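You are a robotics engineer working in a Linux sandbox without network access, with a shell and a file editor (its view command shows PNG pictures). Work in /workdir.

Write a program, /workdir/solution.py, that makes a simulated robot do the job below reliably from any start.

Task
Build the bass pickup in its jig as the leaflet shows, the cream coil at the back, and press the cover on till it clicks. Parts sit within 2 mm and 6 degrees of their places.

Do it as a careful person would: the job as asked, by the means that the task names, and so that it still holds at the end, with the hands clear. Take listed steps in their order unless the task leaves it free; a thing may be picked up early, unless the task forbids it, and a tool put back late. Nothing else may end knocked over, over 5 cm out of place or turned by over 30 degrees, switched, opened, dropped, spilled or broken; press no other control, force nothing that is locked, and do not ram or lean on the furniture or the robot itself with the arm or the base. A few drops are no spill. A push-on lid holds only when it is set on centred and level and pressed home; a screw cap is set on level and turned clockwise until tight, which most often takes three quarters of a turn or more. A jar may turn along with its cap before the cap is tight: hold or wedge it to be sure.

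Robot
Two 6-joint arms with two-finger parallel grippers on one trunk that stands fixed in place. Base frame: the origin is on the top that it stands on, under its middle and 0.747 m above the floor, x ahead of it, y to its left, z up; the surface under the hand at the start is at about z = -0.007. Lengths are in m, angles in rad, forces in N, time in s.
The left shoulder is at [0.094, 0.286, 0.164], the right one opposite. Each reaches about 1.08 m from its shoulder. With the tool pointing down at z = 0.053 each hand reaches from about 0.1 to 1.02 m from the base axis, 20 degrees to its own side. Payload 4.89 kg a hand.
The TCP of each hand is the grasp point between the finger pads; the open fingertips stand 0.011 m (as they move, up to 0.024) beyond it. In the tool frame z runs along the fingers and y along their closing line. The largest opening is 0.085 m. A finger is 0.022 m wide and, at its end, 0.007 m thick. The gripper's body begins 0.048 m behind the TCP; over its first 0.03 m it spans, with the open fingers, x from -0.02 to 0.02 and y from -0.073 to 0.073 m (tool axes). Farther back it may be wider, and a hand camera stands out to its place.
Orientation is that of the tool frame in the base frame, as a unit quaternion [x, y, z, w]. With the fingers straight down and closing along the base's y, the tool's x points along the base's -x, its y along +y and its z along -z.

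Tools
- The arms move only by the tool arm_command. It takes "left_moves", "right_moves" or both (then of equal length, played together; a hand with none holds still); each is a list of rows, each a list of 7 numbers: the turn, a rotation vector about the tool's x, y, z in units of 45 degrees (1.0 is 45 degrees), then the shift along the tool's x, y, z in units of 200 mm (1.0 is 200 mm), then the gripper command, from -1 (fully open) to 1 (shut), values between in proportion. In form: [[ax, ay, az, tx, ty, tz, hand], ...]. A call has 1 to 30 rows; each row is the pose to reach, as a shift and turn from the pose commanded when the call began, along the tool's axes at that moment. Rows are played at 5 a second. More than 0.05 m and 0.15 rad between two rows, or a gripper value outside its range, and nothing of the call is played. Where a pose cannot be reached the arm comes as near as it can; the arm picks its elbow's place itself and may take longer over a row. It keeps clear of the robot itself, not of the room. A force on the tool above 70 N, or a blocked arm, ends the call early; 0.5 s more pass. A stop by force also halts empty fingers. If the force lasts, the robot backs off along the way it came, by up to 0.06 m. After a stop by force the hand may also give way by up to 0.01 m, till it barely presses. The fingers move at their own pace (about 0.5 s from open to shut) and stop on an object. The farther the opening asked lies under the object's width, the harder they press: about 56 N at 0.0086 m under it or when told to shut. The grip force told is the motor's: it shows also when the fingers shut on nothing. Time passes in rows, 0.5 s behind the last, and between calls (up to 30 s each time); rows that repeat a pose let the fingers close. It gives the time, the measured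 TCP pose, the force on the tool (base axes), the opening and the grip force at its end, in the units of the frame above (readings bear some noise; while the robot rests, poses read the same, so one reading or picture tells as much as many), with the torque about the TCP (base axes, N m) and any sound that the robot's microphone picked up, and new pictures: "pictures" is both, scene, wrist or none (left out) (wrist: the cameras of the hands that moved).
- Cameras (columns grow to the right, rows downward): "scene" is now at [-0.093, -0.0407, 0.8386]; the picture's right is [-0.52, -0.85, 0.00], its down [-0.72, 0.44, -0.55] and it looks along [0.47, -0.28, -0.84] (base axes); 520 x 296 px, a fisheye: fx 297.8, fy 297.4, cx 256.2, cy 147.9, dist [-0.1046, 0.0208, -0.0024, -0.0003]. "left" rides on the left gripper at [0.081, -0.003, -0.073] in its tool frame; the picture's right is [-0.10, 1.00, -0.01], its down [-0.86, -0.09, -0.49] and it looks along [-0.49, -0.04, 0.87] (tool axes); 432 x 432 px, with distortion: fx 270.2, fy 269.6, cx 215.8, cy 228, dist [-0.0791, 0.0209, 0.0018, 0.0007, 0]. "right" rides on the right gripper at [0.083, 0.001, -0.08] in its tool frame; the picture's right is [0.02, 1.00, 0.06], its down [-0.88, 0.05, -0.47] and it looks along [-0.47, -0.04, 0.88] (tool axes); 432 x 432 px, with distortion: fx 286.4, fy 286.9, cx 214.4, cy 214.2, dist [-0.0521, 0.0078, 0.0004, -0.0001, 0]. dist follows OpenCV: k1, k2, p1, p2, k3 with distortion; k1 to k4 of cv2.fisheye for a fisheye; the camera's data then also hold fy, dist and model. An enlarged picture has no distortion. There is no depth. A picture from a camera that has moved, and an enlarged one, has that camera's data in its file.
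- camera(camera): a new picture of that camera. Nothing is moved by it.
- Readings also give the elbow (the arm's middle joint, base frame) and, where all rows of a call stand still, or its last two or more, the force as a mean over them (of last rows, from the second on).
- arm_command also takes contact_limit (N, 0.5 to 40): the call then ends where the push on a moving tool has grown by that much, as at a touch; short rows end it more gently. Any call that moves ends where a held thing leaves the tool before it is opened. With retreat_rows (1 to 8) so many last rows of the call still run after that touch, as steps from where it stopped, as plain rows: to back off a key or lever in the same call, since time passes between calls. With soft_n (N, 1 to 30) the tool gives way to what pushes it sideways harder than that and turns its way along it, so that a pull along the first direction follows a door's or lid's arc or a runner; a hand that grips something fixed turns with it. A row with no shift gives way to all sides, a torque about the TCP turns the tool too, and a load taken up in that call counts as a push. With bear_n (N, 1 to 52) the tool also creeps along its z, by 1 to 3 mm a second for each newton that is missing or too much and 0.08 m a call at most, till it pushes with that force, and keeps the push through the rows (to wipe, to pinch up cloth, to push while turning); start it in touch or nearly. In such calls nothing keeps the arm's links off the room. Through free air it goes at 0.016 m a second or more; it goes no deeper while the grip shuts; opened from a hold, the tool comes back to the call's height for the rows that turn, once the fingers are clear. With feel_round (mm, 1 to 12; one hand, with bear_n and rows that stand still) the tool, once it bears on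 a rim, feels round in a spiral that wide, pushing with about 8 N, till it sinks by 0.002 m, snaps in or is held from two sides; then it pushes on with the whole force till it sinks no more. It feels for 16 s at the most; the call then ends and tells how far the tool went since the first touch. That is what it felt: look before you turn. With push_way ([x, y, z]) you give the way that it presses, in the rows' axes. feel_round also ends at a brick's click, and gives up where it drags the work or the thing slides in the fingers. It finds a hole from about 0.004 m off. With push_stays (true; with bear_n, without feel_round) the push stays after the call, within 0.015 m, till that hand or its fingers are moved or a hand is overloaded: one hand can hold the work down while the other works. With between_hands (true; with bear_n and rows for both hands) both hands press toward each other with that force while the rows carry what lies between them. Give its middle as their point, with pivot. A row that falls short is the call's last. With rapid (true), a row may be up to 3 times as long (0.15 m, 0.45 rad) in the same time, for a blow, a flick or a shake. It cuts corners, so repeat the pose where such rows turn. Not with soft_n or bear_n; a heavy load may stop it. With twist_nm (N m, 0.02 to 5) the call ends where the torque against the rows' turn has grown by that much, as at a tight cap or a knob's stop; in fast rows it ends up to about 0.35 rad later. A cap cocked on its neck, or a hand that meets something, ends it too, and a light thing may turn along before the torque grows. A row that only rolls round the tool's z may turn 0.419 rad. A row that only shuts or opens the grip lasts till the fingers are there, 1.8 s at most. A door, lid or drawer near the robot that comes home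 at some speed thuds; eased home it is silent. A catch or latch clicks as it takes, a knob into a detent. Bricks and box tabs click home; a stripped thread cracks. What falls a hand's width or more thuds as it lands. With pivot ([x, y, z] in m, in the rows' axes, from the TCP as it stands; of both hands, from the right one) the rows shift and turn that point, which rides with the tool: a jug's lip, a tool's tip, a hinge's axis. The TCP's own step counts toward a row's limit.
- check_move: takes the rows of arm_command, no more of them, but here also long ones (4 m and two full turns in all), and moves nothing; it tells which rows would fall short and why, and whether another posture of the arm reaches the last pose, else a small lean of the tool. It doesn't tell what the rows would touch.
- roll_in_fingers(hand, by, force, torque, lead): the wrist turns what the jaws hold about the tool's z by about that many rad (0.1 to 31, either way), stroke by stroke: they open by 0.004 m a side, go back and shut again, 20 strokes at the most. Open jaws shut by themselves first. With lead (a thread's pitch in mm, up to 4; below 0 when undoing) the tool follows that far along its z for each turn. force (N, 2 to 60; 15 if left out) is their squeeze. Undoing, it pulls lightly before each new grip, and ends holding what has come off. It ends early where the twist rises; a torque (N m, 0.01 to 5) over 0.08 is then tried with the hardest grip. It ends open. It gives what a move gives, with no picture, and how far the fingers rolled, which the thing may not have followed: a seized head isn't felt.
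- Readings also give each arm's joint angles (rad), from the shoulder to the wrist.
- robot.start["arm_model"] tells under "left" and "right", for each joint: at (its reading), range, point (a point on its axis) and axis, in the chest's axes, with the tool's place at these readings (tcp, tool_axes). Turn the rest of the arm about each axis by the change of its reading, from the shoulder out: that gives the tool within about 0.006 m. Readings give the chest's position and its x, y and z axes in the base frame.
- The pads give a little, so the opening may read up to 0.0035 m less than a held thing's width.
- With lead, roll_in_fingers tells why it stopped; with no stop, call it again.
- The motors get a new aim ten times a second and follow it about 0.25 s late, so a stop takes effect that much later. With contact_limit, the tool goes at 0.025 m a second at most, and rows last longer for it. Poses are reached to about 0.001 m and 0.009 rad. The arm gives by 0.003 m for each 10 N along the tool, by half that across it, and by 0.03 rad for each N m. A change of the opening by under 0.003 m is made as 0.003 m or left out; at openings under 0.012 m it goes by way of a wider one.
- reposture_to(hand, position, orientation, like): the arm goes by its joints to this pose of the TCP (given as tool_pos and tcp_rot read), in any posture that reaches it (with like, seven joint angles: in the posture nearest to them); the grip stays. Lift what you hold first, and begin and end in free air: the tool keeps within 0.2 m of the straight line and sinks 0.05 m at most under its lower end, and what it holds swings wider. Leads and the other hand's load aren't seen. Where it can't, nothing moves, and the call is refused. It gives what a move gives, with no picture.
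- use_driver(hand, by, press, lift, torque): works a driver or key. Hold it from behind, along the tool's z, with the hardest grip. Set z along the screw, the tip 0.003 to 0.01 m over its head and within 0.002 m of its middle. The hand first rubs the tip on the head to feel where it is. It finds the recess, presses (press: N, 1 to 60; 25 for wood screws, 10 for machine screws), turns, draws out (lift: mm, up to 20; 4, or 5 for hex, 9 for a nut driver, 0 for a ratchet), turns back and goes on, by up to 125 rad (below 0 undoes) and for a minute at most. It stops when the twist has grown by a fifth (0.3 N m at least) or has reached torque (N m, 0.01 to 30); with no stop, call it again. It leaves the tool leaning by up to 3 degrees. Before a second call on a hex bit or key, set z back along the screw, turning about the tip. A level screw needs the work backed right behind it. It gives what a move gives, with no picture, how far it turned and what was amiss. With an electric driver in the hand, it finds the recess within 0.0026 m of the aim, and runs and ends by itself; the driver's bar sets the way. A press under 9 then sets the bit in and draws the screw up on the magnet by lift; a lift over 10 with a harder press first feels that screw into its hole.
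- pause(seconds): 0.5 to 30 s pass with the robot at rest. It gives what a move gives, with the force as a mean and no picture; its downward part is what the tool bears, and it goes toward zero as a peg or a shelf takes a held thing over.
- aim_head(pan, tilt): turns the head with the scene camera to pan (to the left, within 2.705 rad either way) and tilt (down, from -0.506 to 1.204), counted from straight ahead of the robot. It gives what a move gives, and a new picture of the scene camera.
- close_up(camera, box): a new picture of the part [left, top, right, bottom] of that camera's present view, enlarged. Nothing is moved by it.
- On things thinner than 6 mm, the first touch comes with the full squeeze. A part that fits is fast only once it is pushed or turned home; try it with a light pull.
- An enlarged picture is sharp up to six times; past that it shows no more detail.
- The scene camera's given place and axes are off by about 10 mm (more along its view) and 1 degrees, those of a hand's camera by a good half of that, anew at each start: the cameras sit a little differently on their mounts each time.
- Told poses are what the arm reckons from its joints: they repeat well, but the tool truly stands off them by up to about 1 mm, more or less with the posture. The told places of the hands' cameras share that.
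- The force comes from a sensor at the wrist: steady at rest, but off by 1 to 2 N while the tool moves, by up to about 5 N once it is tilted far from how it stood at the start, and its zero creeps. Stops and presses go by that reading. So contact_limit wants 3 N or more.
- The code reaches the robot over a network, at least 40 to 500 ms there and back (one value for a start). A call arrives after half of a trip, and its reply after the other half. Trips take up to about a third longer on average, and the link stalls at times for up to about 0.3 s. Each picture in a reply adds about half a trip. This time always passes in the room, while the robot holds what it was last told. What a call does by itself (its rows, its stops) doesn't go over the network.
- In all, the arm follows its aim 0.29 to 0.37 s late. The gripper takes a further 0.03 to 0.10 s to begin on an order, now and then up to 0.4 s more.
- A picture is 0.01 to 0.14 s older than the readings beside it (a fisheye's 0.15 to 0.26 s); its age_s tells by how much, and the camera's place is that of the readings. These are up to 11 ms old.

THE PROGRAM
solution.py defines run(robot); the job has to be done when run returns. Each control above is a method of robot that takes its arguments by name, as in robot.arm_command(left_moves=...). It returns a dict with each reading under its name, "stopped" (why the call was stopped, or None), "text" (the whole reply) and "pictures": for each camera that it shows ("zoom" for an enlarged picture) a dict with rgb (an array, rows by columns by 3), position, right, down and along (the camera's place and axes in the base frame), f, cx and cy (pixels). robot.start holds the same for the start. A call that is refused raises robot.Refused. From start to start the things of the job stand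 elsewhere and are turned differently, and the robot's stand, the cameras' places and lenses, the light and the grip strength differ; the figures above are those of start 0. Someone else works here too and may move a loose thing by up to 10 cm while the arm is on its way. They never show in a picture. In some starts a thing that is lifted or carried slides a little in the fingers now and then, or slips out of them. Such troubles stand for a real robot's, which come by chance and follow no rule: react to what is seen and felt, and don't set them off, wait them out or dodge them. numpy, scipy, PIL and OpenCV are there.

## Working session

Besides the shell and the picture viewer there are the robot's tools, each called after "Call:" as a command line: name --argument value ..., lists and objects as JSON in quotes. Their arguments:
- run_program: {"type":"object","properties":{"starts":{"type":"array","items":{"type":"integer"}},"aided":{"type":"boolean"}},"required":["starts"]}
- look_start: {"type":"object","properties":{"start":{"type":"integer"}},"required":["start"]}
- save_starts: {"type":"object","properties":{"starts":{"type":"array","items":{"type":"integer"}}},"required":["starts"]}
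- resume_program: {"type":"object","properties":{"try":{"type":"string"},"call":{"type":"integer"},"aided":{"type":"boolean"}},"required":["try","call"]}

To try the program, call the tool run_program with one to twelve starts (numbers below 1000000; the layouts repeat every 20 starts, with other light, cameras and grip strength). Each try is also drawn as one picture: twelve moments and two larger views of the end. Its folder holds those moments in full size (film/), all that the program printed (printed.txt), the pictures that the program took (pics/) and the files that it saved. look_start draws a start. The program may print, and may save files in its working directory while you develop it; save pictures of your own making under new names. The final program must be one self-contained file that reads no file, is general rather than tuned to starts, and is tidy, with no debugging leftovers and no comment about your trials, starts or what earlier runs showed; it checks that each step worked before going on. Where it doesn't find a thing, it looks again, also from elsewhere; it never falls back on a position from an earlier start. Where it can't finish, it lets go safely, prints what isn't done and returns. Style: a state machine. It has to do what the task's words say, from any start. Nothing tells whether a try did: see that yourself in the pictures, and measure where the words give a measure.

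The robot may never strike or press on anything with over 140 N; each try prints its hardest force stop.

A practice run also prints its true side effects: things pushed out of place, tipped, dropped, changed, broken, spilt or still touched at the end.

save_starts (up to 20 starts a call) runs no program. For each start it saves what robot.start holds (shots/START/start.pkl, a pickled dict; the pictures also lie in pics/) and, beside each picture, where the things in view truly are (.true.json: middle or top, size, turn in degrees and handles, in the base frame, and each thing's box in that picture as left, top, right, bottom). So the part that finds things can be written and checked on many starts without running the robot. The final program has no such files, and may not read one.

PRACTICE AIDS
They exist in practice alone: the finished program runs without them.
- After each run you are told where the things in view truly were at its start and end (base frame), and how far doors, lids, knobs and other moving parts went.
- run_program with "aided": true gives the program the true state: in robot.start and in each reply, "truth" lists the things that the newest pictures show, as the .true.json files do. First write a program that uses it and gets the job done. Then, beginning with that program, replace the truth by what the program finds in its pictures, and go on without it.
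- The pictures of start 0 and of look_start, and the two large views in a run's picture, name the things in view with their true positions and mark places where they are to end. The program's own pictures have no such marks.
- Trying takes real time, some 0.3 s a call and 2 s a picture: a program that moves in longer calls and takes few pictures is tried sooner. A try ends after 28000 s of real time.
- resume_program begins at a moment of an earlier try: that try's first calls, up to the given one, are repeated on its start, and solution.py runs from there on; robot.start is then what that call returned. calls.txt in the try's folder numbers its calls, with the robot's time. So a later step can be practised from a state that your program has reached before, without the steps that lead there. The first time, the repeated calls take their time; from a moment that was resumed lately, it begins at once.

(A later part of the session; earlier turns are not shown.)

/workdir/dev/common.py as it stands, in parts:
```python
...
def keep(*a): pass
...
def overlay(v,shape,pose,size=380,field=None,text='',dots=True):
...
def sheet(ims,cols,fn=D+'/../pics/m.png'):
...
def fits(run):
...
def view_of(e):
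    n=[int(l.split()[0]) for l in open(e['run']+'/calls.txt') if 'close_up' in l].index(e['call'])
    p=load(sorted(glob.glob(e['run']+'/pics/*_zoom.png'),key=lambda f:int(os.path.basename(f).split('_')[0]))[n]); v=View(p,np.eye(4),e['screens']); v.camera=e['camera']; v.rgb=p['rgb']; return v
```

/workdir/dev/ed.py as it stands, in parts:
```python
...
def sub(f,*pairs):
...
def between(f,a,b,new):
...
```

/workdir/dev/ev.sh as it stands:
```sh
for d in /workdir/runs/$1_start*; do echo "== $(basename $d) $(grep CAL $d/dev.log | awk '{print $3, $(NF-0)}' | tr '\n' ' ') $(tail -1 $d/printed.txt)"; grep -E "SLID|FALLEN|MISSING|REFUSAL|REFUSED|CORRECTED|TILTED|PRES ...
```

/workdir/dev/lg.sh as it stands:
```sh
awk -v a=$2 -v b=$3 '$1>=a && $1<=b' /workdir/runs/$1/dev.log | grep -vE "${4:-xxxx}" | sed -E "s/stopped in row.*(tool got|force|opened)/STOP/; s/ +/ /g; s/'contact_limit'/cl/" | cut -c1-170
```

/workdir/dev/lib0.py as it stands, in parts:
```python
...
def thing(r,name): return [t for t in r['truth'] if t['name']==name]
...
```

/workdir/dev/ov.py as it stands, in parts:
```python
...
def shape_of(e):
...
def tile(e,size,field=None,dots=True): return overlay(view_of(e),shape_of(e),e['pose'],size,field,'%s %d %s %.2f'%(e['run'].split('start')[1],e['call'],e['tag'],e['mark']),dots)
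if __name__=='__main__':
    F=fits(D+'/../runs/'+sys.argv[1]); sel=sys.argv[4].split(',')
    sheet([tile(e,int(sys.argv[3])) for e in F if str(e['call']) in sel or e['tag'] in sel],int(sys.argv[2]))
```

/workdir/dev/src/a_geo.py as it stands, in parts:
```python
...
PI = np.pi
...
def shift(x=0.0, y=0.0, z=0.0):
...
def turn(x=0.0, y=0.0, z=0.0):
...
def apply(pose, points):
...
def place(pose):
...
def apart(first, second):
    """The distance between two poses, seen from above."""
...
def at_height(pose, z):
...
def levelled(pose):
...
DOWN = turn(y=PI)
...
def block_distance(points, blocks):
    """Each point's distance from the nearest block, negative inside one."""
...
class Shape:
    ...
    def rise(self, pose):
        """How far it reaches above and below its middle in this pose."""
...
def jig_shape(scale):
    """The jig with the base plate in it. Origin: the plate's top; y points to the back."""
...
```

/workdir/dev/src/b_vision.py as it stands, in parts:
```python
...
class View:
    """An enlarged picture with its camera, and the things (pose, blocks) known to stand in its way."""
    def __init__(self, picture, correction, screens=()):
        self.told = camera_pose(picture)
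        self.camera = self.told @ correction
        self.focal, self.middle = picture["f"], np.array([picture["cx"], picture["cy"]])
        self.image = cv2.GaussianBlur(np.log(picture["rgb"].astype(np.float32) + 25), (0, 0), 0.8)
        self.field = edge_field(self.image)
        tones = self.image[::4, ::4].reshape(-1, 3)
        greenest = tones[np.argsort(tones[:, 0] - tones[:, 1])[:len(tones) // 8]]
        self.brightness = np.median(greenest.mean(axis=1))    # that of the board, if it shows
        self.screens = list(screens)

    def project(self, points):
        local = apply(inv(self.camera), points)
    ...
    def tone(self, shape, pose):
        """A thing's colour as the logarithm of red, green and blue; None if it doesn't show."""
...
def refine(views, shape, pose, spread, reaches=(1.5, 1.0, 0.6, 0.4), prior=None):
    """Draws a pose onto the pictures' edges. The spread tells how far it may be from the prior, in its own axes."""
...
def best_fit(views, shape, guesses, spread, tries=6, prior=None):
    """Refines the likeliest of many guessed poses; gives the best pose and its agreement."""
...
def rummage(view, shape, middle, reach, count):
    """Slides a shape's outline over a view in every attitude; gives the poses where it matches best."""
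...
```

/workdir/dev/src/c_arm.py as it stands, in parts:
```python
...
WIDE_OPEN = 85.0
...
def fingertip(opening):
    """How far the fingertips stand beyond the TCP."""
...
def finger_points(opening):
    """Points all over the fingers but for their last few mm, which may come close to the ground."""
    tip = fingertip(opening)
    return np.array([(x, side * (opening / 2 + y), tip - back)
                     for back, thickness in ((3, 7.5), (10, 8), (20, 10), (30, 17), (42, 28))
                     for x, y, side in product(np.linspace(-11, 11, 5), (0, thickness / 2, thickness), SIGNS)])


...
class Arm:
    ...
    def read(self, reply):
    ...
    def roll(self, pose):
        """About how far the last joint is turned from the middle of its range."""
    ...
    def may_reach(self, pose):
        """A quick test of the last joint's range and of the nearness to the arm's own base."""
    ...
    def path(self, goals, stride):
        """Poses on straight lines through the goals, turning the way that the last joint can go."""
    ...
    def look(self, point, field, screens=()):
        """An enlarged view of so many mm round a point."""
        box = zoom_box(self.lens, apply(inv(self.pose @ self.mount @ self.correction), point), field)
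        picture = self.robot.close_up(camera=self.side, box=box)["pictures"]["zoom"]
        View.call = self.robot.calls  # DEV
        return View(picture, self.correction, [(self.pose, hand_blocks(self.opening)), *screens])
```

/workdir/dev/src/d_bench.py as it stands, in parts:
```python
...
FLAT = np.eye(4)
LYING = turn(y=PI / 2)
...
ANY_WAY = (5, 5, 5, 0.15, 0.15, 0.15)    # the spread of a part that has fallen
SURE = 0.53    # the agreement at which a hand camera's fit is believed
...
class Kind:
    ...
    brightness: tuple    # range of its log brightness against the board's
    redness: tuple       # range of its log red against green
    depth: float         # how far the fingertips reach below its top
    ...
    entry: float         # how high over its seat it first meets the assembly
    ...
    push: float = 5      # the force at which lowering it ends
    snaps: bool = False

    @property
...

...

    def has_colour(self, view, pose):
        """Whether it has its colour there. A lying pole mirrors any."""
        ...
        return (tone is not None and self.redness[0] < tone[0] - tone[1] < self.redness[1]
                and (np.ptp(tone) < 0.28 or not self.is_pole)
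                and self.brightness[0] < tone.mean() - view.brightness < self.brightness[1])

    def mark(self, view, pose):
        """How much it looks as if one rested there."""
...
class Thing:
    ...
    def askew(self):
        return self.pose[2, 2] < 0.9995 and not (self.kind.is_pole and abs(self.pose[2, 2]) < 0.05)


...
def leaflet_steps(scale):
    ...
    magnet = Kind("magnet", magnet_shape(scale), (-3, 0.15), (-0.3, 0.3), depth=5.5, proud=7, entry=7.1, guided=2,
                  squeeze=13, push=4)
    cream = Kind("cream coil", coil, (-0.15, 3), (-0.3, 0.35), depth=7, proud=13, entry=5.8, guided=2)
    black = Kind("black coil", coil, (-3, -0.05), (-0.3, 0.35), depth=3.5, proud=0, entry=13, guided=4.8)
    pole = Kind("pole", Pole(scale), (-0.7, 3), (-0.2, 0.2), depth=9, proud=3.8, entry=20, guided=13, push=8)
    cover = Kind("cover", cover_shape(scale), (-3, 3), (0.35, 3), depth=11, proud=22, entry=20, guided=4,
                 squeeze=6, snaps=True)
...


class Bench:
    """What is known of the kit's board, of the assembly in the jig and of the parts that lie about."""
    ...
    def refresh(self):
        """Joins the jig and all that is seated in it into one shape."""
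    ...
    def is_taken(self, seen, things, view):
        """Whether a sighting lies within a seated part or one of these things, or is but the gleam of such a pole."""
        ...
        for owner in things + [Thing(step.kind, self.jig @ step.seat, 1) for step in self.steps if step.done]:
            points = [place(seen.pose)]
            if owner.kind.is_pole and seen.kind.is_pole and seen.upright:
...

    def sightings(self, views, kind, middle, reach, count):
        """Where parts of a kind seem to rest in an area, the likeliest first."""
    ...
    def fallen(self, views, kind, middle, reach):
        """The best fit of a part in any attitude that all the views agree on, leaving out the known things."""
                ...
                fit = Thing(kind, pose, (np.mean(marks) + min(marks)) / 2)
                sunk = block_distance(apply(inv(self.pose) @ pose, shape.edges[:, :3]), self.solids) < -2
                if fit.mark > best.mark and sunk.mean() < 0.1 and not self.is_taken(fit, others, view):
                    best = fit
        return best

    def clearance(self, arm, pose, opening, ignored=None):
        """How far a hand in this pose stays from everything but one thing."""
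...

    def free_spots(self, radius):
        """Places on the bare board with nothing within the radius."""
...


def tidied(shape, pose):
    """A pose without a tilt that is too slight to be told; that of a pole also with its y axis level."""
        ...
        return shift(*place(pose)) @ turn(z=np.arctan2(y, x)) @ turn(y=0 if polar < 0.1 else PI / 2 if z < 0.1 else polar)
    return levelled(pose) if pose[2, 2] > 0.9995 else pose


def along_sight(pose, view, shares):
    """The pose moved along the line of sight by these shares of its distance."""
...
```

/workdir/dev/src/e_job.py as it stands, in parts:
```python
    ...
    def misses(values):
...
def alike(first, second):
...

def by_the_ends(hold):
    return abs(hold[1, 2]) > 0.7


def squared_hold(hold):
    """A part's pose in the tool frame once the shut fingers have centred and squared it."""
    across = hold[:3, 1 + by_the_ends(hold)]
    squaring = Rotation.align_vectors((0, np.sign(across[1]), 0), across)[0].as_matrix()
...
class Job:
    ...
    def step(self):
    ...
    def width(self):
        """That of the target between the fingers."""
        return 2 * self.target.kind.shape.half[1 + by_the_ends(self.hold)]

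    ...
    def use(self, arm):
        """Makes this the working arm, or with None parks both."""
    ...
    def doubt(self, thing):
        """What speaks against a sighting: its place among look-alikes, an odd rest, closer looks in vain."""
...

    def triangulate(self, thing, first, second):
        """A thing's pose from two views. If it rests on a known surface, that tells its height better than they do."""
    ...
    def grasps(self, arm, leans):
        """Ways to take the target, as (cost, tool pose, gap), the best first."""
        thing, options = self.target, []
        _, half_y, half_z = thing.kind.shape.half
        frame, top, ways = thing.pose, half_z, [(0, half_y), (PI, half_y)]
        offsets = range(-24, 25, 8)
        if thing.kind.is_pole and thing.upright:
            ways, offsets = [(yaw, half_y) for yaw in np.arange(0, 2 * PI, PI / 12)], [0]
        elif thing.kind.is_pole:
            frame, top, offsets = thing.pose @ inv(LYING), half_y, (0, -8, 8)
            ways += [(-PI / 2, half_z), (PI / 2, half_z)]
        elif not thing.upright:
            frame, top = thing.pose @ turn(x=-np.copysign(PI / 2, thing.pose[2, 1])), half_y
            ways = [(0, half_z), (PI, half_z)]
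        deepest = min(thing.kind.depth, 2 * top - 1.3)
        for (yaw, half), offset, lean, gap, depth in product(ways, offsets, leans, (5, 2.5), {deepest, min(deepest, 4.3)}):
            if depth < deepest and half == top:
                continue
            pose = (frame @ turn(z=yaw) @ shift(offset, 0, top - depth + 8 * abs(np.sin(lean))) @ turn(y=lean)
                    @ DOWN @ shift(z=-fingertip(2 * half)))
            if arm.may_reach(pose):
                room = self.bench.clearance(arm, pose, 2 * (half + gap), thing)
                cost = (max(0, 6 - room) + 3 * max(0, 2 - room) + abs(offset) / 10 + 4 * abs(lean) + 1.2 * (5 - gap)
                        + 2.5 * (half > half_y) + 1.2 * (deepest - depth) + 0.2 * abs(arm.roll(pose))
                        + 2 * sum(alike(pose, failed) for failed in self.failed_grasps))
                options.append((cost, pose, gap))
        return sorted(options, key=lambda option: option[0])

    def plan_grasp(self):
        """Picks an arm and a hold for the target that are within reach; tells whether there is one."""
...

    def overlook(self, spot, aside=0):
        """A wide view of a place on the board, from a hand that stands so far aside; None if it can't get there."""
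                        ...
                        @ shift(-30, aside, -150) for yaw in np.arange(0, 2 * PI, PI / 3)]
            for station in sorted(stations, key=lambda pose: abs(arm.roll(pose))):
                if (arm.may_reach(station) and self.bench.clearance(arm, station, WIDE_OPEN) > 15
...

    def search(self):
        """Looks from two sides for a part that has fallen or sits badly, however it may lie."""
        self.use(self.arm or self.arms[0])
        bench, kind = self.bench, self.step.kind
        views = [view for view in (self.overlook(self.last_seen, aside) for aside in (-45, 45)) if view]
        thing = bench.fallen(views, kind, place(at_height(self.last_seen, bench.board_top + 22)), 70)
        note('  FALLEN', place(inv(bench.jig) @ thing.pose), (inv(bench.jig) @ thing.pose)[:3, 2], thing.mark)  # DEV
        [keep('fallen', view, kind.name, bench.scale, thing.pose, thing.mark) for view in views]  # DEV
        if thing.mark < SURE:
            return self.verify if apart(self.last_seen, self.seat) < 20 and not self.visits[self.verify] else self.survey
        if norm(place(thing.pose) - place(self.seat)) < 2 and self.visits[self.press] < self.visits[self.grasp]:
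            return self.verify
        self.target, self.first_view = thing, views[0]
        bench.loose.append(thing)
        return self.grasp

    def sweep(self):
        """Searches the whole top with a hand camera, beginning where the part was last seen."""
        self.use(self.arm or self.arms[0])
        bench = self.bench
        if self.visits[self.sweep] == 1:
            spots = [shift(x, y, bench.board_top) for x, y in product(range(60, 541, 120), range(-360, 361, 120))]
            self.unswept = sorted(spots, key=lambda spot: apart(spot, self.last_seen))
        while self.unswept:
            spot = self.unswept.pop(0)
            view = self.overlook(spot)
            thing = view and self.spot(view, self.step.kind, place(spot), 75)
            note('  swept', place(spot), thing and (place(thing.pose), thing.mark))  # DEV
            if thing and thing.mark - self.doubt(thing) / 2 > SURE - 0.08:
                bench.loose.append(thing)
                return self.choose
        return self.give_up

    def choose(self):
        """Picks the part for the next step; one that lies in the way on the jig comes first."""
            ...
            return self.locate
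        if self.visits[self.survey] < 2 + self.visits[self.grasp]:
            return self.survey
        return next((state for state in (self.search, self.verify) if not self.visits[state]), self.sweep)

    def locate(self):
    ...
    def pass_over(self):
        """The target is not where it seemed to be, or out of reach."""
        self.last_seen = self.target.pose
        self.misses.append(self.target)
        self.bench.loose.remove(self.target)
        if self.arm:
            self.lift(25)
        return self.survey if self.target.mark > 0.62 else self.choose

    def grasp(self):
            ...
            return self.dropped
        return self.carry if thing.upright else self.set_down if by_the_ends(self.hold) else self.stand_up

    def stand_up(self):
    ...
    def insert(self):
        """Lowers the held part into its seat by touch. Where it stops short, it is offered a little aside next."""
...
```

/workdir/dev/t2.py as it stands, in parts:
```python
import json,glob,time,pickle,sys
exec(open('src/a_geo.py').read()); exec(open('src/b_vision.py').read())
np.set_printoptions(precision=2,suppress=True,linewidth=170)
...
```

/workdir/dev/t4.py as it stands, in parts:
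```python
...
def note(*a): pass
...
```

```bash
cd /workdir/dev; cat ed.py; cat > u2.py <<'E'
from ov import *
import re
def cases(run):
    run=D+'/../runs/'+run; F=fits(run); E=[e for e in F if e['tag']=='fallen']
    zs=[int(l.split()[0]) for l in open(run+'/calls.txt') if 'close_up' in l]
    L=[l.split(None,1) for l in open(run+'/dev.log') if l[0].isdigit()]
    cal=[l for n,l in L if 'CAL' in l][0]; v=[float(x) for x in re.findall(r'-?\d+\.\d*',cal)]
    J=[e for e in F if e['tag']=='jig']
    i=0
    while i<len(E)-1:
        a,b=E[i],E[i+1]; i+=2
        if a['call']==b['call']: a=dict(a,call=zs[zs.index(b['call'])-1])
        bench=Bench(at_height(levelled(min(J,key=lambda e:abs(e['call']-b['call']))['pose']),v[2]),b['scale'])
        for s in bench.steps[:sum('STATE accept' in l and int(n)<b['call'] for n,l in L)]: s.done=True
        bench.refresh(); V=[view_of(a),view_of(b)]
        z=bench.board_top+15; c=V[1].camera; mid=np.mean([place(w.camera)+w.camera[:3,2]*(z-w.camera[2,3])/w.camera[2,2] for w in V],axis=0)+[0,0,7]
        yield b,bench,V,next(s.kind for s in bench.steps if not s.done),mid
if __name__=='__main__':
    for e,b,V,kind,mid in cases(sys.argv[1]):
        if str(e['call']) not in sys.argv[2].split(','): continue
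        shape=kind.shape; ims=[]
        for view in V:
            level=b.sightings([view],kind,mid,70,12)
            for t in level[:4]: print('level',place(inv(b.jig)@t.pose),t.upright,round(t.mark,2),b.is_taken(t,[],view))
            R=rummage(view,shape,mid,70,300)
            rough=[(i,refine([view],shape,p,ANY_WAY,(3,2,1,.6))) for i,p in enumerate(R) if kind.has_colour(view,p)]
            rough.sort(key=lambda r:-kind.mark(view,r[1]))
            for i,p in rough[:5]: print('rough',i,place(inv(b.jig)@p),p[:3,2],round(kind.mark(view,p),2),b.is_taken(Thing(kind,p,0),[],view))
            ims+=[overlay(view,shape,p,380,60) for p in [level[0].pose,level[1].pose,rough[0][1],rough[1][1]]]
        sheet(ims,4)
E
python u2.py 018_start22 399
```

```text
import os
os.chdir(os.path.dirname(os.path.abspath(__file__))+'/src')
def sub(f,*pairs):
    s=open(f).read()
    for a,b in zip(pairs[::2],pairs[1::2]):
        assert s.count(a)==1,(f,a,s.count(a)); s=s.replace(a,b)
    open(f,'w').write(s)
def between(f,a,b,new):
    s=open(f).read(); i=s.index(a); j=s.index(b,i) if b else len(s); open(f,'w').write(s[:i]+new+s[j:])
level [-8.43 -4.08 24.92] False 0.61 False
level [-1.34 -9.39 32.62] True 0.46 False
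level [-18.5   12.11  32.62] True 0.36 True
level [-25.68  17.83  32.62] True 0.33 False
rough 118 [-45.05  10.75   5.11] [-1.    0.03  0.05] 0.5 False
rough 281 [-45.33  11.53   4.56] [ 0.97 -0.15  0.17] 0.45 False
rough 70 [-45.4   11.65   4.44] [-1.    0.02  0.08] 0.45 False
rough 58 [-45.25  11.97   4.71] [ 1.   -0.07  0.01] 0.44 False
rough 111 [-45.43  11.48   4.37] [ 0.98 -0.13  0.14] 0.44 False
level [-9.4  -4.47 24.92] False 0.6 False
level [ -7.87 -15.87  32.62] True 0.42 False
level [-28.78   1.27  24.92] False 0.41 False
level [-28.81   1.26  24.92] False 0.4 False
rough 69 [-39.54  13.26  10.22] [ 0.94 -0.12  0.32] 0.49 True
rough 135 [-39.66  14.03   9.69] [ 0.88 -0.15  0.45] 0.43 True
rough 231 [-41.69  14.4   10.28] [ 0.47 -0.39  0.79] 0.3 True
rough 216 [-41.62  14.03   9.99] [ 0.91 -0.32  0.27] 0.23 True
rough 201 [-41.63  13.16  10.36] [0.91 0.15 0.38] 0.22 True
```

View /workdir/pics/m.png

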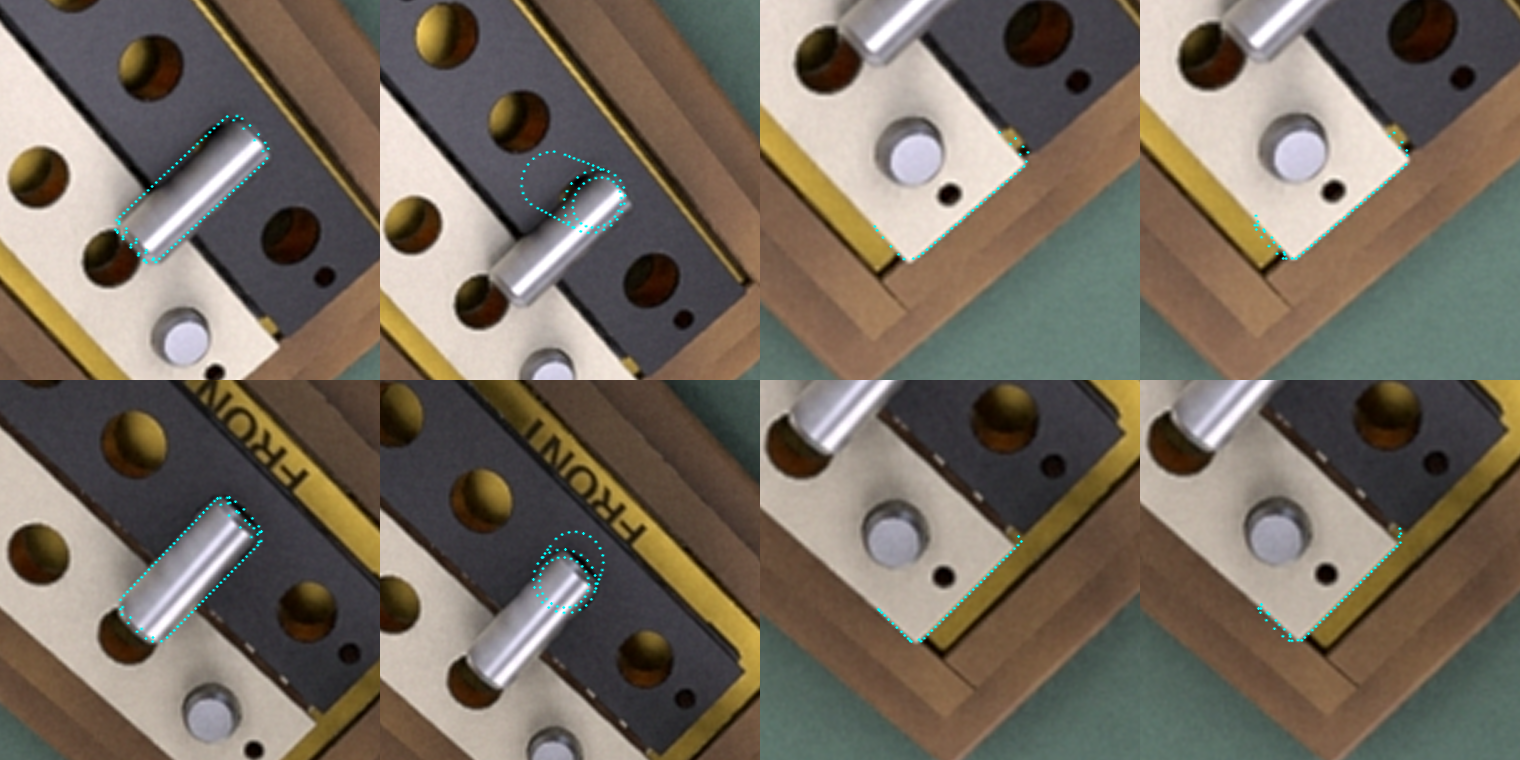

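```bash
cd /workdir/dev; cat > u3.py <<'E'
from u2 import *
for e,b,V,kind,mid in cases(sys.argv[1]):
    if str(e['call']) not in sys.argv[2].split(','): continue
    shape=kind.shape
    def show(t,p): print(t,place(inv(b.jig)@p),p[:3,2],[(round(kind.mark(v,p),2),kind.has_colour(v,p)) for v in V],b.is_taken(Thing(kind,p,0),[],V[0]))
    for view in V:
        pose=b.sightings([view],kind,mid,70,12)[0].pose; show('level',pose)
        pose,_=best_fit(V,shape,along_sight(pose,view,np.r_[0,-0.12:0.12:0.004]),ANY_WAY,2); show('fit',pose)
        pose=tidied(shape,refine(V,shape,pose,ANY_WAY)); show('tidy',pose)
E
python u3.py 018_start22 399,413; python u3.py 018_start23 79,93;  sh lg.sh 018_start22 0 400 | grep "seen pole\|CAL"
```

```text
level [-8.43 -4.08 24.92] [-1.    0.05  0.  ] [(0.61, True), (0.23, True)] False
fit [-9.41 -3.58 23.39] [-0.99  0.06 -0.15] [(0.37, True), (0.67, True)] False
tidy [-9.39 -3.58 23.51] [ 0.99 -0.06  0.16] [(0.33, True), (0.66, True)] False
level [-9.4  -4.47 24.92] [-1.    0.08 -0.  ] [(0.31, True), (0.6, True)] False
fit [-9.41 -3.58 23.36] [-0.99  0.06 -0.14] [(0.39, True), (0.66, True)] False
tidy [-9.41 -3.58 23.48] [ 0.99 -0.06  0.16] [(0.35, True), (0.66, True)] False
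level [-8.32 -4.03 24.92] [-1.    0.06 -0.  ] [(0.62, True), (0.21, True)] False
fit [-9.16 -3.35 22.72] [-0.99  0.09 -0.09] [(0.6, True), (0.51, True)] True
tidy [-9.15 -3.4  22.74] [ 1.  -0.1  0. ] [(0.54, True), (0.49, True)] True
level [-9.38 -4.17 24.92] [-1.    0.07 -0.  ] [(0.26, True), (0.67, True)] False
fit [-9.16 -3.4  22.73] [-0.99  0.09 -0.09] [(0.6, True), (0.52, True)] True
tidy [-9.15 -3.4  22.73] [ 1.  -0.1  0. ] [(0.53, True), (0.49, True)] True
level [ 37.08  59.48 -10.2 ] [ 0. -0.  1.] [(0.51, True), (0.53, True)] False
fit [ 34.18  60.16 -12.73] [-0.08  0.02  1.  ] [(0.67, True), (0.59, True)] False
tidy [ 34.03  59.27 -10.65] [0. 0. 1.] [(0.62, True), (0.73, True)] False
level [ 38.1   59.47 -10.2 ] [0. 0. 1.] [(0.47, True), (0.59, True)] False
fit [ 37.86  59.68 -11.08] [0.02 0.07 1.  ] [(0.47, True), (0.61, True)] False
tidy [ 37.84  59.78 -11.24] [0.   0.08 1.  ] [(0.47, True), (0.6, True)] False
level [ 38.4   59.71 -10.2 ] [0. 0. 1.] [(0.56, True), (0.64, True)] False
fit [ 36.54  59.62 -10.68] [0.01 0.   1.  ] [(0.63, True), (0.69, True)] False
tidy [ 36.53  59.61 -10.65] [0. 0. 1.] [(0.61, True), (0.7, True)] False
level [ 38.36  59.55 -10.2 ] [-0. -0.  1.] [(0.54, True), (0.67, True)] False
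fit [ 38.34  59.78 -10.61] [ 0.01 -0.    1.  ] [(0.57, True), (0.66, True)] False
tidy [ 38.34  59.78 -10.62] [0. 0. 1.] [(0.56, True), (0.67, True)] False
43 CAL right [310.14 -31.81 24.5 ] -1.63 scale 102.65 [ -3.29 1.38 -12.64 5.86 8.33 -6.27] miss 0.21
43 seen pole [ 476.28 -188.74 22.55] 0.0 True 0.81
43 seen pole [226.1 102.74 22.55] 0.0 True 0.77
43 seen pole [ 214.34 -307.54 22.55] -0.0 True 0.76
43 seen pole [ 414.37 -170.35 22.55] -0.0 True 0.75
43 seen pole [ 158.11 -197.84 10.54] -0.0 True 0.75
43 seen pole [ 183.59 -258.44 22.55] -0.0 True 0.74
43 seen pole [280.23 124.04 22.55] 0.0 True 0.74
43 seen pole [ 261.43 -352.6 10.54] -0.0 True 0.69
```

```bash
cd /workdir/dev; rm -rf /tmp/src_018; cp -r src /tmp/src_018; cat > /tmp/e.py <<'E'
import sys; sys.path.insert(0,'/workdir/dev')
from ed import *
sub('c_arm.py','((3, 7.5), (10, 8), (20, 10), (30, 17), (42, 28))','((3, 7.5), (6, 12), (13, 12.5), (20, 13), (30, 18), (42, 28))',
'''        View.call = self.robot.calls  # DEV
''','''        View.last_call = self.robot.calls  # DEV
''')
sub('b_vision.py','''        self.screens = list(screens)
''','''        self.screens = list(screens)
        self.call = getattr(View, 'last_call', 0)  # DEV
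''')
sub('d_bench.py','points = [place(seen.pose)]','points = [place(seen.pose) + (0, 0, 2)]',
'''                sunk = block_distance(apply(inv(self.pose) @ pose, shape.edges[:, :3]), self.solids) < -2
                if fit.mark > best.mark and sunk.mean() < 0.1 and not self.is_taken(fit, others, view):
''','''                gaps = self.distances(apply(pose, shape.edges[:, :3]))
                borne = gaps.min() < 6 and np.quantile(gaps, 0.1) > -3
                if fit.mark > best.mark and borne and not self.is_taken(fit, others, view):
''',
'return levelled(pose) if pose[2, 2] > 0.9995 else pose','return levelled(pose) if shape.rise(pose) < shape.half[2] + 1 else pose',
'self.pose[2, 2] < 0.9995 and','self.pose[2, 2] < 0.9998 and')
between('d_bench.py','    def clearance(','    def free_spots','''    def distances(self, points, ignored=None):
        """How far each point is from everything but one thing."""
        solids = [(self.pose, self.solids), self.leaflet]
        solids += [(thing.pose, thing.kind.shape.blocks) for thing in self.loose if thing.likely and thing is not ignored]
        return np.min([block_distance(apply(inv(frame), points), blocks) for frame, blocks in solids], axis=0)

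    def clearance(self, arm, pose, opening, ignored=None):
        """How far a hand in this pose stays from everything but one thing."""
        balls = np.vstack([np.pad(apply(pose, finger_points(opening)), ((0, 0), (0, 1))), arm.balls(pose)])
        return (self.distances(balls[:, :3], ignored) - balls[:, 3]).min()

''')
between('e_job.py','def by_the_ends','def squared_hold','''def pinched_axis(hold):
    """Which of a held part's axes runs from finger to finger."""
    return np.abs(hold[1, :3]).argmax()


''')
between('e_job.py','        thing, options = self.target, []','    def plan_grasp','''        thing, options = self.target, []
        frame = thing.pose
        if not thing.upright:
            frame = frame @ (inv(LYING) if thing.kind.is_pole else turn(x=-np.copysign(PI / 2, frame[2, 1])))
        long, short, top = np.abs(frame[:3, :3].T @ thing.pose[:3, :3]).round() @ thing.kind.shape.half
        if long == short:
            ways = product(np.arange(0, 2 * PI, PI / 12), [short], [0])
        else:
            ways = [*product((0, PI), [short], [offset for offset in range(-32, 33, 8) if abs(offset) < long]),
                    *product((-PI / 2, PI / 2), [long], (0, -8, 8))]
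        deepest = min(thing.kind.depth, 2 * top - 1.3)
        for (yaw, half, offset), lean, gap, depth in product(ways, leans, (5, 2.5), {deepest, min(deepest, 4.3)}):
            slips = (depth < deepest and half == top) or (offset * lean > 0 and abs(offset) + 11 > long + short - half)
            if slips or 2 * (half + gap) > WIDE_OPEN - 2:
                continue
            pose = (frame @ turn(z=yaw) @ shift(offset, 0, top - depth + 8 * abs(np.sin(lean))) @ turn(y=lean)
                    @ DOWN @ shift(z=-fingertip(2 * half)))
            if arm.may_reach(pose):
                room = self.bench.clearance(arm, pose, 2 * (half + gap), thing)
                cost = (max(0, 6 - room) + 3 * max(0, 2 - room) + abs(offset) / 10 + 4 * abs(lean) + 1.2 * (5 - gap)
                        + 4 * (half > short) + 1.2 * (deepest - depth) + 0.2 * abs(arm.roll(pose))
                        + 3 * sum(alike(pose, failed) for failed in self.failed_grasps))
                options.append((cost, pose, gap))
        return sorted(options, key=lambda option: option[0])

''')
sub('e_job.py','hold[:3, 1 + by_the_ends(hold)]','hold[:3, pinched_axis(hold)]','half[1 + by_the_ends(self.hold)]','half[pinched_axis(self.hold)]',
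'''        return self.carry if thing.upright else self.set_down if by_the_ends(self.hold) else self.stand_up
''','''        if self.width != 2 * kind.shape.half[1]:
            return self.set_down
        return self.carry if thing.upright else self.stand_up
''')
E
python /tmp/e.py; grep -E "^(8[5-9]|9|1[0-3])[0-9]+ +plan" ../runs/018_start22/dev.log | awk '$1>850{print $1,$5,$7,$9,$11,$13}' | tr '\n' '|' | cut -c1-1500
cat > u4.py <<'E'
from ov import *
R={}
for run in sorted(glob.glob('../runs/01[3-8]*')):
    if not os.path.exists(run+'/fits.pkl'): continue
    F=fits(run)
    for name in ('magnet','black coil'):
      for e in [e for e in F if e['tag'] in('first','second') and e['shape']==name and e['mark']>.6][:2]:
        v=view_of(e); t=v.tone(shape_of(e),e['pose']); R.setdefault(name,[]).append((t[0]-t[1],t[0]-t[2],t.mean()-v.brightness))
    for e in [e for e in F if e['tag']=='sight'][1:2]:
        v=view_of(e); sh=jig_shape(1); sh.spots=np.array([(x,y,-3.3) for x in range(-50,51,20) for y in (-40,40)],float); t=v.tone(sh,e['pose']); R.setdefault('jig',[]).append((t[0]-t[1],t[0]-t[2],t.mean()-v.brightness))
for k,v in R.items(): print(k,np.min(v,0),np.median(v,0),np.max(v,0))
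E
python u4.py
```

```text
854 8.76 5 12.51 -0.52 0|863 10.78 5 12.63 -0.52 0|867 10.76 5 12.44 -0.52 0|876 12.77 5 12.67 -0.52 0|880 12.76 5 12.49 -0.52 0|889 13.78 5 12.63 -0.3 0|893 13.75 5 12.55 -0.3 0|902 14.77 5 12.29 -0.52 0|906 14.75 5 12.57 -0.52 0|915 15.61 5 102.48 0.52 0|919 15.62 5 102.54 0.52 0|927 16.78 5 12.46 -0.52 0|931 16.33 5 12.59 -0.3 0|940 16.77 5 12.39 -0.52 0|944 16.76 5 12.53 -0.52 0|953 17.6 5 102.57 0.52 0|957 17.61 5 103.59 0.52 0|965 18.77 5 12.47 -0.52 0|969 18.76 5 12.58 -0.52 0|978 19.17 5 12.45 -0.3 0|982 18.83 5 12.63 -0.3 0|991 19.6 5 102.46 0.52 0|995 19.6 5 102.26 0.52 0|1003 20.72 5 12.43 -0.3 0|1007 20.75 5 12.46 -0.52 0|1016 20.25 5 12.5 -0.3 0|1020 21.53 5 102.49 0.52 0|1029 21.0 5 12.38 -0.3 0|1033 21.77 5 12.54 -0.3 0|1042 22.77 5 12.46 -0.52 0|1046 21.71 5 12.37 -0.3 0|1055 22.77 5 12.41 -0.52 0|1059 22.75 5 12.68 -0.52 0|1068 23.6 5 102.43 0.52 0|1072 23.62 5 102.54 0.52 0|1080 24.77 5 12.46 -0.52 0|1084 24.75 5 12.56 -0.52 0|1093 23.83 5 12.5 -0.3 0|1097 24.46 5 12.39 -0.3 0|1106 25.59 5 102.43 0.52 0|1110 25.61 5 102.95 0.52 0|1118 24.77 5 14.33 0.0 0|1122 25.57 5 12.44 0.52 0|1130 26.77 5 12.57 -0.52 0|1134 26.6 5 12.54 -0.3 0|1143 26.77 5 12.48 -0.52 0|1147 26.75 5 12.55 -0.52 0|1156 27.6 5 102.53 0.52 0|1160 27.61 5 103.75 0.52 0|1168 27.59 5 12.46 0.52 0|1172 26.73 5 12.29 -0.52 0|1181 27.59 5 12.66 0.52 0|1185 28.7 5 102.56 -0.0 0|1193 27.67 5 12.45 0.52 0|1197 28.84 5 12.45 -0.52 0|1206 27.62 5 12.72 0.52 0|1210 29.59 5 102.5 0.52 0|1219 30.66 5 12.
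magnet [-0.09 -0.13 -0.69] [-0.01 -0.02 -0.37] [ 0.06  0.09 -0.15]
black coil [-0.08 -0.1  -0.72] [-0.02  0.   -0.5 ] [ 0.08  0.14 -0.37]
jig [ 0.18  0.39 -0.24] [ 0.24  0.49 -0.18] [ 0.28  0.63 -0.04]
```

```bash
cd /workdir/dev; cat > /tmp/e.py <<'E'
import sys; sys.path.insert(0,'/workdir/dev')
from ed import *
sub('d_bench.py','''    snaps: bool = False
''','''    grey: bool = False
    snaps: bool = False
''','(np.ptp(tone) < 0.28 or not self.is_pole)','(np.ptp(tone) < 0.28 or not self.grey)',
'squeeze=13, push=4)','squeeze=13, push=4, grey=True)',
'guided=13, push=8)','guided=13,\n                push=8, grey=True)')
between('e_job.py','        thing, options = self.target, []','    def plan_grasp','''        thing, options = self.target, []
        for (cost, pose, width), gap in product(holds(thing, leans), (5, 2.5)):
            if arm.may_reach(pose) and width + 2 * gap < WIDE_OPEN - 2:
                room = self.bench.clearance(arm, pose, width + 2 * gap, thing)
                cost += (max(0, 6 - room) + 3 * max(0, 2 - room) + 1.2 * (5 - gap) + 0.2 * abs(arm.roll(pose))
                         + 3 * sum(alike(pose, failed) for failed in self.failed_grasps))
                options.append((cost, pose, gap))
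        return sorted(options, key=lambda option: option[0])

''')
sub('e_job.py','def pinched_axis(hold):','''def holds(thing, leans):
    """Tool poses in which the fingers can shut on a thing, each as (awkwardness, pose, the thing's width)."""
    frame = thing.pose
    if not thing.upright:
        frame = frame @ (inv(LYING) if thing.kind.is_pole else turn(x=-np.copysign(PI / 2, frame[2, 1])))
    long, short, top = np.abs(frame[:3, :3].T @ thing.pose[:3, :3]).round() @ thing.kind.shape.half
    if long == short:
        ways = product(np.arange(0, 2 * PI, PI / 12), [0], [short], [0])
    else:
        ways = [*product((0, PI), [0], [short], [offset for offset in range(-32, 33, 8) if abs(offset) < long + 5]),
                *product((-PI / 2, PI / 2), [0], [long], (0, -7, 7, -10, 10)),
                *product((-PI / 2, PI / 2), (-3.6 / long, 3.6 / long), [long], (-8, 8))]
    deepest = min(thing.kind.depth, 2 * top - 1.3)
    for (yaw, skew, half, offset), lean, depth in product(ways, leans, {deepest, min(deepest, 4.3)}):
        over_equator = depth < deepest and half == top
        low_corner_misses = offset * lean > 0 and abs(offset) + 11 > long + short - half
        if not (over_equator or low_corner_misses):
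            tips = frame @ turn(z=yaw + skew) @ shift(offset, 0, top - depth + 8 * abs(np.sin(lean))) @ turn(y=lean)
            cost = abs(offset) / 8 + 4 * (abs(lean) + (half > short)) + 2 * (skew != 0) + 1.2 * (deepest - depth)
            yield cost, tips @ DOWN @ shift(z=-fingertip(2 * half)), 2 * half


def pinched_axis(hold):''',
'''        if self.width != 2 * kind.shape.half[1]:
''','''        off_middle = abs(apply(inv(self.hold), (0, 0, fingertip(self.width)))[0])
        if self.width != 2 * kind.shape.half[1] or off_middle > 20:
''')
between('e_job.py','    def search(self):','    def choose','''    def search(self):
        """Looks from two sides for a part that has fallen or sits badly, however it may lie."""
        self.use(self.arm or self.arms[0])
        bench, kind = self.bench, self.step.kind
        roll = 1.5 * np.sin(2 * self.visits[self.search] - 2)
        views = [view for view in (self.overlook(self.last_seen, aside, roll) for aside in (-45, 45)) if view]
        thing = bench.fallen(views, kind, place(at_height(self.last_seen, bench.board_top + 22)), 70)
        note('  FALLEN', place(inv(bench.jig) @ thing.pose), (inv(bench.jig) @ thing.pose)[:3, 2], thing.mark)  # DEV
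        [keep('fallen', view, kind.name, bench.scale, thing.pose, thing.mark) for view in views]  # DEV
        if thing.mark < SURE:
            if any(self.notice(view, self.last_seen) for view in views):
                return self.choose
            return self.verify if apart(self.last_seen, self.seat) < 20 and not self.visits[self.verify] else self.survey
        if norm(place(thing.pose) - place(self.seat)) < 2 and self.visits[self.press] < self.visits[self.grasp]:
            return self.verify
        self.target, self.first_view, self.last_seen = thing, views[0], thing.pose
        bench.loose.append(thing)
        return self.grasp

    def sweep(self):
        """Searches the whole top with a hand camera, beginning where the part was last seen."""
        self.use(self.arm or self.arms[0])
        if self.visits[self.sweep] == 1:
            spots = [shift(x, y) for x, y in product(range(60, 541, 120), range(-360, 361, 120))]
            self.unswept = sorted(spots, key=lambda spot: apart(spot, self.last_seen))
        while self.unswept:
            spot = self.unswept.pop(0)
            view = self.overlook(spot)
            if view and self.notice(view, spot):
                return self.choose
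        return self.give_up

''')
sub('e_job.py','''    def triangulate(self''','''    def notice(self, view, spot):
        """Lists the part for this step if the view shows one resting near the spot; tells whether it does."""
        thing = self.spot(view, self.step.kind, place(at_height(spot, self.bench.board_top)), 75)
        note('  swept', place(spot), place(thing.pose), thing.mark)  # DEV
        believed = thing.mark - self.doubt(thing) / 2 > SURE - 0.08
        if believed:
            self.bench.loose.append(thing)
        return believed

    def triangulate(self''',
'def overlook(self, spot, aside=0):','def overlook(self, spot, aside=0, roll=0):',
'for station in sorted(stations, key=lambda pose: abs(arm.roll(pose))):','for station in sorted(stations, key=lambda pose: abs(arm.roll(pose) - roll)):',
'''        if self.visits[self.survey] < 2 + self.visits[self.grasp]:
            return self.survey
        return next((state for state in (self.search, self.verify) if not self.visits[state]), self.sweep)
''','''        tries = self.visits[self.grasp]
        looks = (self.survey, 1 + tries), (self.search, 1 + tries), (self.survey, 2 + tries), (self.verify, 1)
        return next((state for state, times in looks if self.visits[state] < times), self.sweep)
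''',
'''        self.last_seen = self.target.pose
        self.misses.append(self.target)
''','''        self.misses.append(self.target)
''',
'''        return self.survey if self.target.mark > 0.62 else self.choose
''','''        if self.target.mark < 0.62:
            return self.choose
        self.last_seen = self.target.pose
        return self.survey
''')
E
python /tmp/e.py; cat > u5.py <<'E'
from u2 import *
for run in sys.argv[1:]:
  for e,b,V,kind,mid in cases(run):
    t0=time.time(); t=b.fallen(V,kind,mid,70)
    print(run[-2:],e['call'],kind.name,'was',place(inv(b.jig)@e['pose']),round(e['mark'],2),'now',place(inv(b.jig)@t.pose),(inv(b.jig)@t.pose)[:3,2],round(t.mark,2),round(time.time()-t0),flush=True)
E
(python u5.py 018_start22 > /tmp/a.txt 2>&1 &) ; python u5.py 018_start23; sleep 100; cat /tmp/a.txt
```

```text
23 65 magnet was [ 34.18  59.81 -11.  ] 0.7 now [ 34.18  59.81 -11.  ] [0. 0. 1.] 0.63 24
23 79 magnet was [58.7   0.29 16.71] 0.66 now [ 34.09  59.23 -10.68] [0. 0. 1.] 0.65 24
23 93 magnet was [32.88 19.21 33.22] 0.44 now [ 34.29  59.34 -10.52] [0. 0. 1.] 0.76 23
23 159 magnet was [-26.62  -2.73   9.02] 0.72 now [-26.62  -2.74   9.03] [ 0.21 -0.02  0.98] 0.72 23
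23 174 magnet was [-25.59  -2.99   9.72] 0.78 now [-25.59  -2.98   9.74] [ 0.17 -0.06  0.98] 0.78 21
23 324 cream coil was [-35.13 -67.32  -2.39] 0.58 now [ -8.2  -16.13  -6.05] [0. 0. 1.] 0.32 25
22 64 magnet was [-33.1   64.87 -10.54] 0.75 now [-33.04  64.88 -10.55] [0. 0. 1.] 0.75 24
22 167 magnet was [-25.75 -37.45   4.94] 0.68 now [-84.43  90.61  -0.56] [ 0.4  -0.47  0.79] 0.84 23
22 215 cream coil was [-28.97 -28.84  12.2 ] 0.64 now [-28.97 -28.84  12.2 ] [ 0.06 -0.37  0.93] 0.64 26
22 233 cream coil was [-29.7   27.56  12.77] 0.62 now [-29.7   27.55  12.78] [0.11 0.41 0.91] 0.62 27
22 279 black coil was [-21.28   5.38  28.22] 0.66 now [-21.28   5.38  28.22] [0. 0. 1.] 0.66 28
22 296 black coil was [-34.88  76.21  -3.82] 0.74 now [-34.88  76.22  -3.85] [ 0.33 -0.94 -0.01] 0.74 28
22 358 pole was [16.7  31.52 13.5 ] 0.8 now [16.68 31.52 13.52] [0. 0. 1.] 0.8 5
22 399 pole was [54.32 16.85 -0.38] 0.31 now [-9.41 -3.58 23.48] [0.   0.99 0.16] 0.42 4
22 413 pole was [-45.05  13.9    4.48] 0.35 now [-9.15 -3.4  22.74] [0.04 1.   0.  ] 0.5 4
22 525 pole was [ 20.32 -11.95  24.64] 0.74 now [ 20.37 -11.95  24.68] [ 1.   -0.01  0.  ] 0.74 4
22 627 pole was [38.42 14.17 32.6 ] 0.9 now [38.41 14.18 32.6 ] [0. 0. 1.] 0.89 5
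22 672 pole was [-51.21 -32.7    4.8 ] 0.71 now [-51.21 -32.7    4.78] [-0.43 -0.9   0.  ] 0.71 4
22 740 pole was [  5.1   80.01 -11.91] 0.64 now [  5.12  80.19 -12.  ] [ 0.01 -1.    0.  ] 0.64 6
22 808 pole was [ 35.58 -12.91  28.16] 0.63 now [ 36.59 -12.12  27.16] [-0.16  0.99  0.  ] 0.61 5
22 833 pole was [ 19.92 -90.46 -12.23] 0.71 now [ 19.74 -90.6  -12.2 ] [0.8 0.6 0. ] 0.7 5
```

```bash
cd /workdir/dev; python - <<'E'
s=open('u2.py').read()
s=s.replace("        bench.refresh();","""        kinds={s.kind.name:s.kind for s in bench.steps}; last=None
        for n,l in L:
            if int(n)>=b['call']: break
            m=re.match(r'seen (\\D+) \\[(.*)\\] (\\S+) (\\S+) (\\S+)',l)
            if m:
                if n!=last: bench.loose=[]; last=n
                if float(m[5])>.55: bench.loose.append(Thing(kinds[m[1]],shift(*map(float,m[2].split()))@turn(z=np.radians(float(m[3])))@(FLAT if m[4]=='True' else LYING),1))
            m=re.match(r'second \\[(.*?)\\]',l)
            if m: bench.loose=[t for t in bench.loose if apart(t.pose,shift(*map(float,m[1].split())))>12]
        bench.refresh();""")
open('u2.py','w').write(s)
E
python u2.py 018_start23 324
```

```text
level [-12.31 -25.02   6.45] True 0.5 False
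level [  5.51 -17.28  13.47] True 0.44 False
level [ -1.94 -17.59  13.46] True 0.42 False
level [-49.66   4.81   7.44] True 0.29 False
rough 168 [-4.36 17.31  8.35] [-0.96  0.11 -0.27] 0.65 False
rough 64 [ 0.46 17.59  7.38] [-0.96  0.11 -0.27] 0.62 False
rough 40 [ -1.38   2.89 -14.38] [ 0.98 -0.11  0.14] 0.62 False
rough 101 [ -4.18  -9.84 -10.72] [-0.95  0.18 -0.26] 0.61 False
rough 18 [ -1.4    2.44 -12.15] [ 0.98 -0.12  0.14] 0.6 False
level [-0.91  6.79 13.49] True 0.3 False
level [-15.76 -20.58   7.45] True 0.25 False
level [-9.15  6.8  13.47] True 0.25 False
level [ -5.39 -20.47   7.44] True 0.24 False
rough 8 [-1.68  1.34 33.22] [-0.88  0.1  -0.47] 0.73 False
rough 108 [-15.42   8.03  20.55] [-0.88  0.11 -0.47] 0.71 False
rough 119 [-9.73  6.12 24.16] [-0.88  0.11 -0.47] 0.7 False
rough 210 [-6.69  1.26 33.38] [-0.88  0.11 -0.47] 0.68 False
rough 158 [-2.19 10.14 16.6 ] [-0.88  0.1  -0.47] 0.67 False
```

View /workdir/pics/m.png

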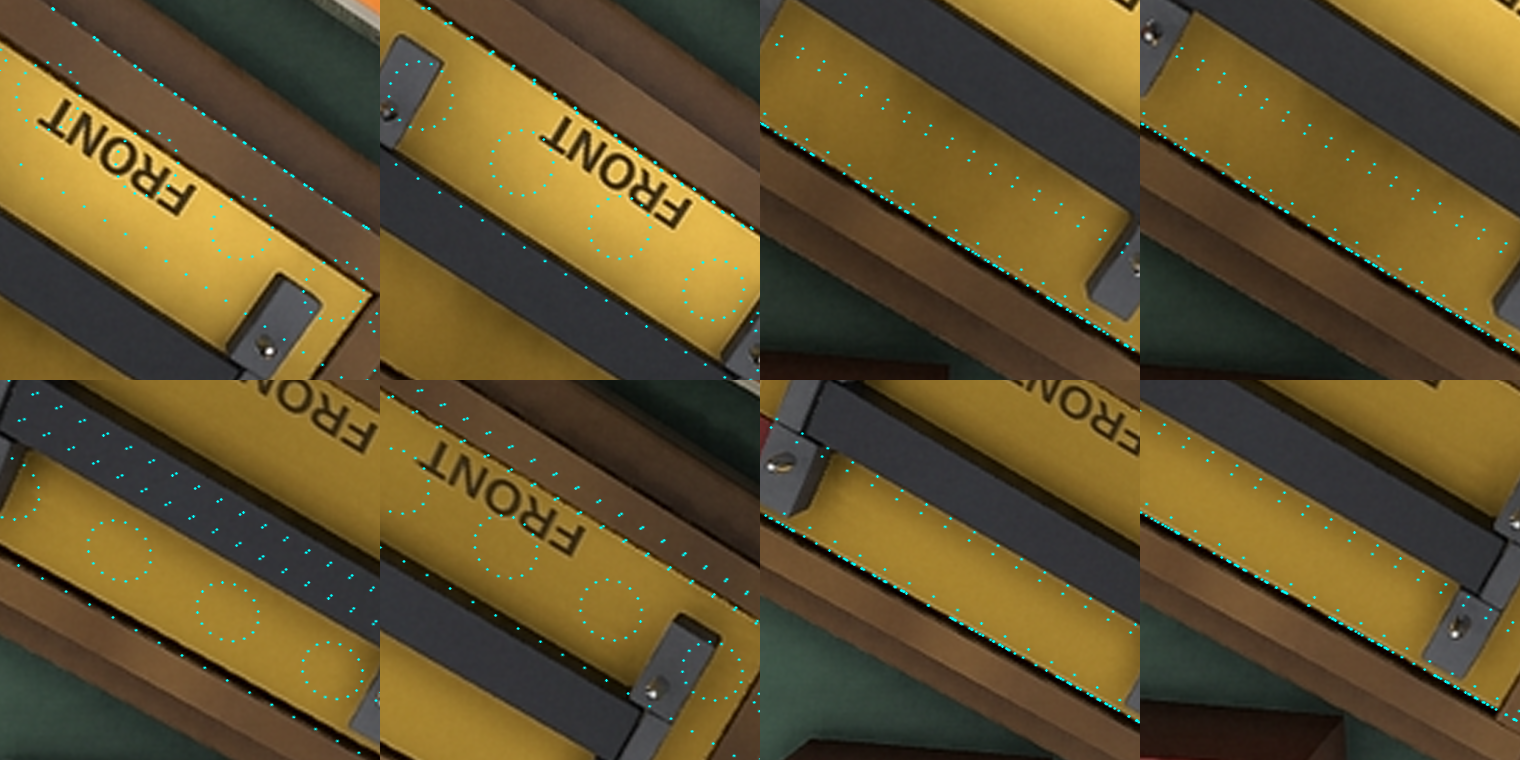

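```bash
cd /workdir/dev; cat t4.py; cat > u4.py <<'E'
from ov import *
R={}
for run in sorted(glob.glob('../runs/01[3-8]*')):
    if not os.path.exists(run+'/fits.pkl'): continue
    F=fits(run)
    for name in ('cream coil','cover','black coil'):
      for e in [e for e in F if e['tag'] in('first','second','verify') and e['shape']==name and e['mark']>.6][:5]:
        v=view_of(e); t=v.tone(shape_of(e),e['pose']); R.setdefault(name,[]).append((t[0]-t[1],t[0]-t[2],np.ptp(t),t.mean()-v.brightness))
for k,v in R.items(): print(k,np.min(v,0),np.median(v,0),np.quantile(v,.9,axis=0),np.max(v,0))
E
python u4.py
```

```text
from common import *
J=pickle.load(open('J.pkl','rb'))
ims=[]
def note(*a): pass
import common; common.note=note
for run in [f'007_start{s}' for s in J]+['014_start4','014_start22','014_start26','014_start28','013_start1']:
    fs=sorted(glob.glob(f'../runs/{run}/pics/*zoom.png'),key=lambda f:int(os.path.basename(f).split('_')[0]))
    fs=fs[:6] if '013' in run else fs[-6:]
    vs=[View(load(f),np.eye(4)) for f in fs]
    r,m=find_jig(vs,np.array([300,0,20]),(280,400),np.arange(0,PI,.06)); r=back_side_first(vs,r)
    j=Job.__new__(Job); j.bench=b=Bench(levelled(r),1.0); j.misses=[]; j.head_correction=inv(vs[0].told)@b.pose@inv(r)@vs[0].told
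    t0=time.time(); j.catalogue(vs); P=[t for t in b.loose if t.kind.is_pole]
    print(run,'%.0fs'%(time.time()-t0),[round(t.mark,2) for t in b.loose if not t.kind.is_pole],' '.join('%.2f%s'%(t.mark,'' if t.upright else 'L') for t in P))
    row=[overlay(central_view(vs,t.pose),t.kind.shape,t.pose,70,50,'%d%s'%(t.mark*100,'' if t.upright else 'L'),False) for t in P]
    ims+=row+[row[0]*0]*(10-len(row))
sheet(ims,20)
cream coil [-0.06  0.02  0.05 -0.13] [0.04 0.16 0.17 0.39] [0.06 0.24 0.24 0.49] [0.25 0.53 0.53 0.56]
black coil [-0.08 -0.1   0.01 -0.86] [-0.01  0.    0.06 -0.54] [ 0.02  0.07  0.09 -0.42] [ 0.08  0.14  0.14 -0.37]
cover [ 0.45  0.38  0.45 -0.64] [ 0.59  0.63  0.63 -0.29] [ 0.64  0.78  0.78 -0.15] [0.73 0.82 0.82 0.14]
```

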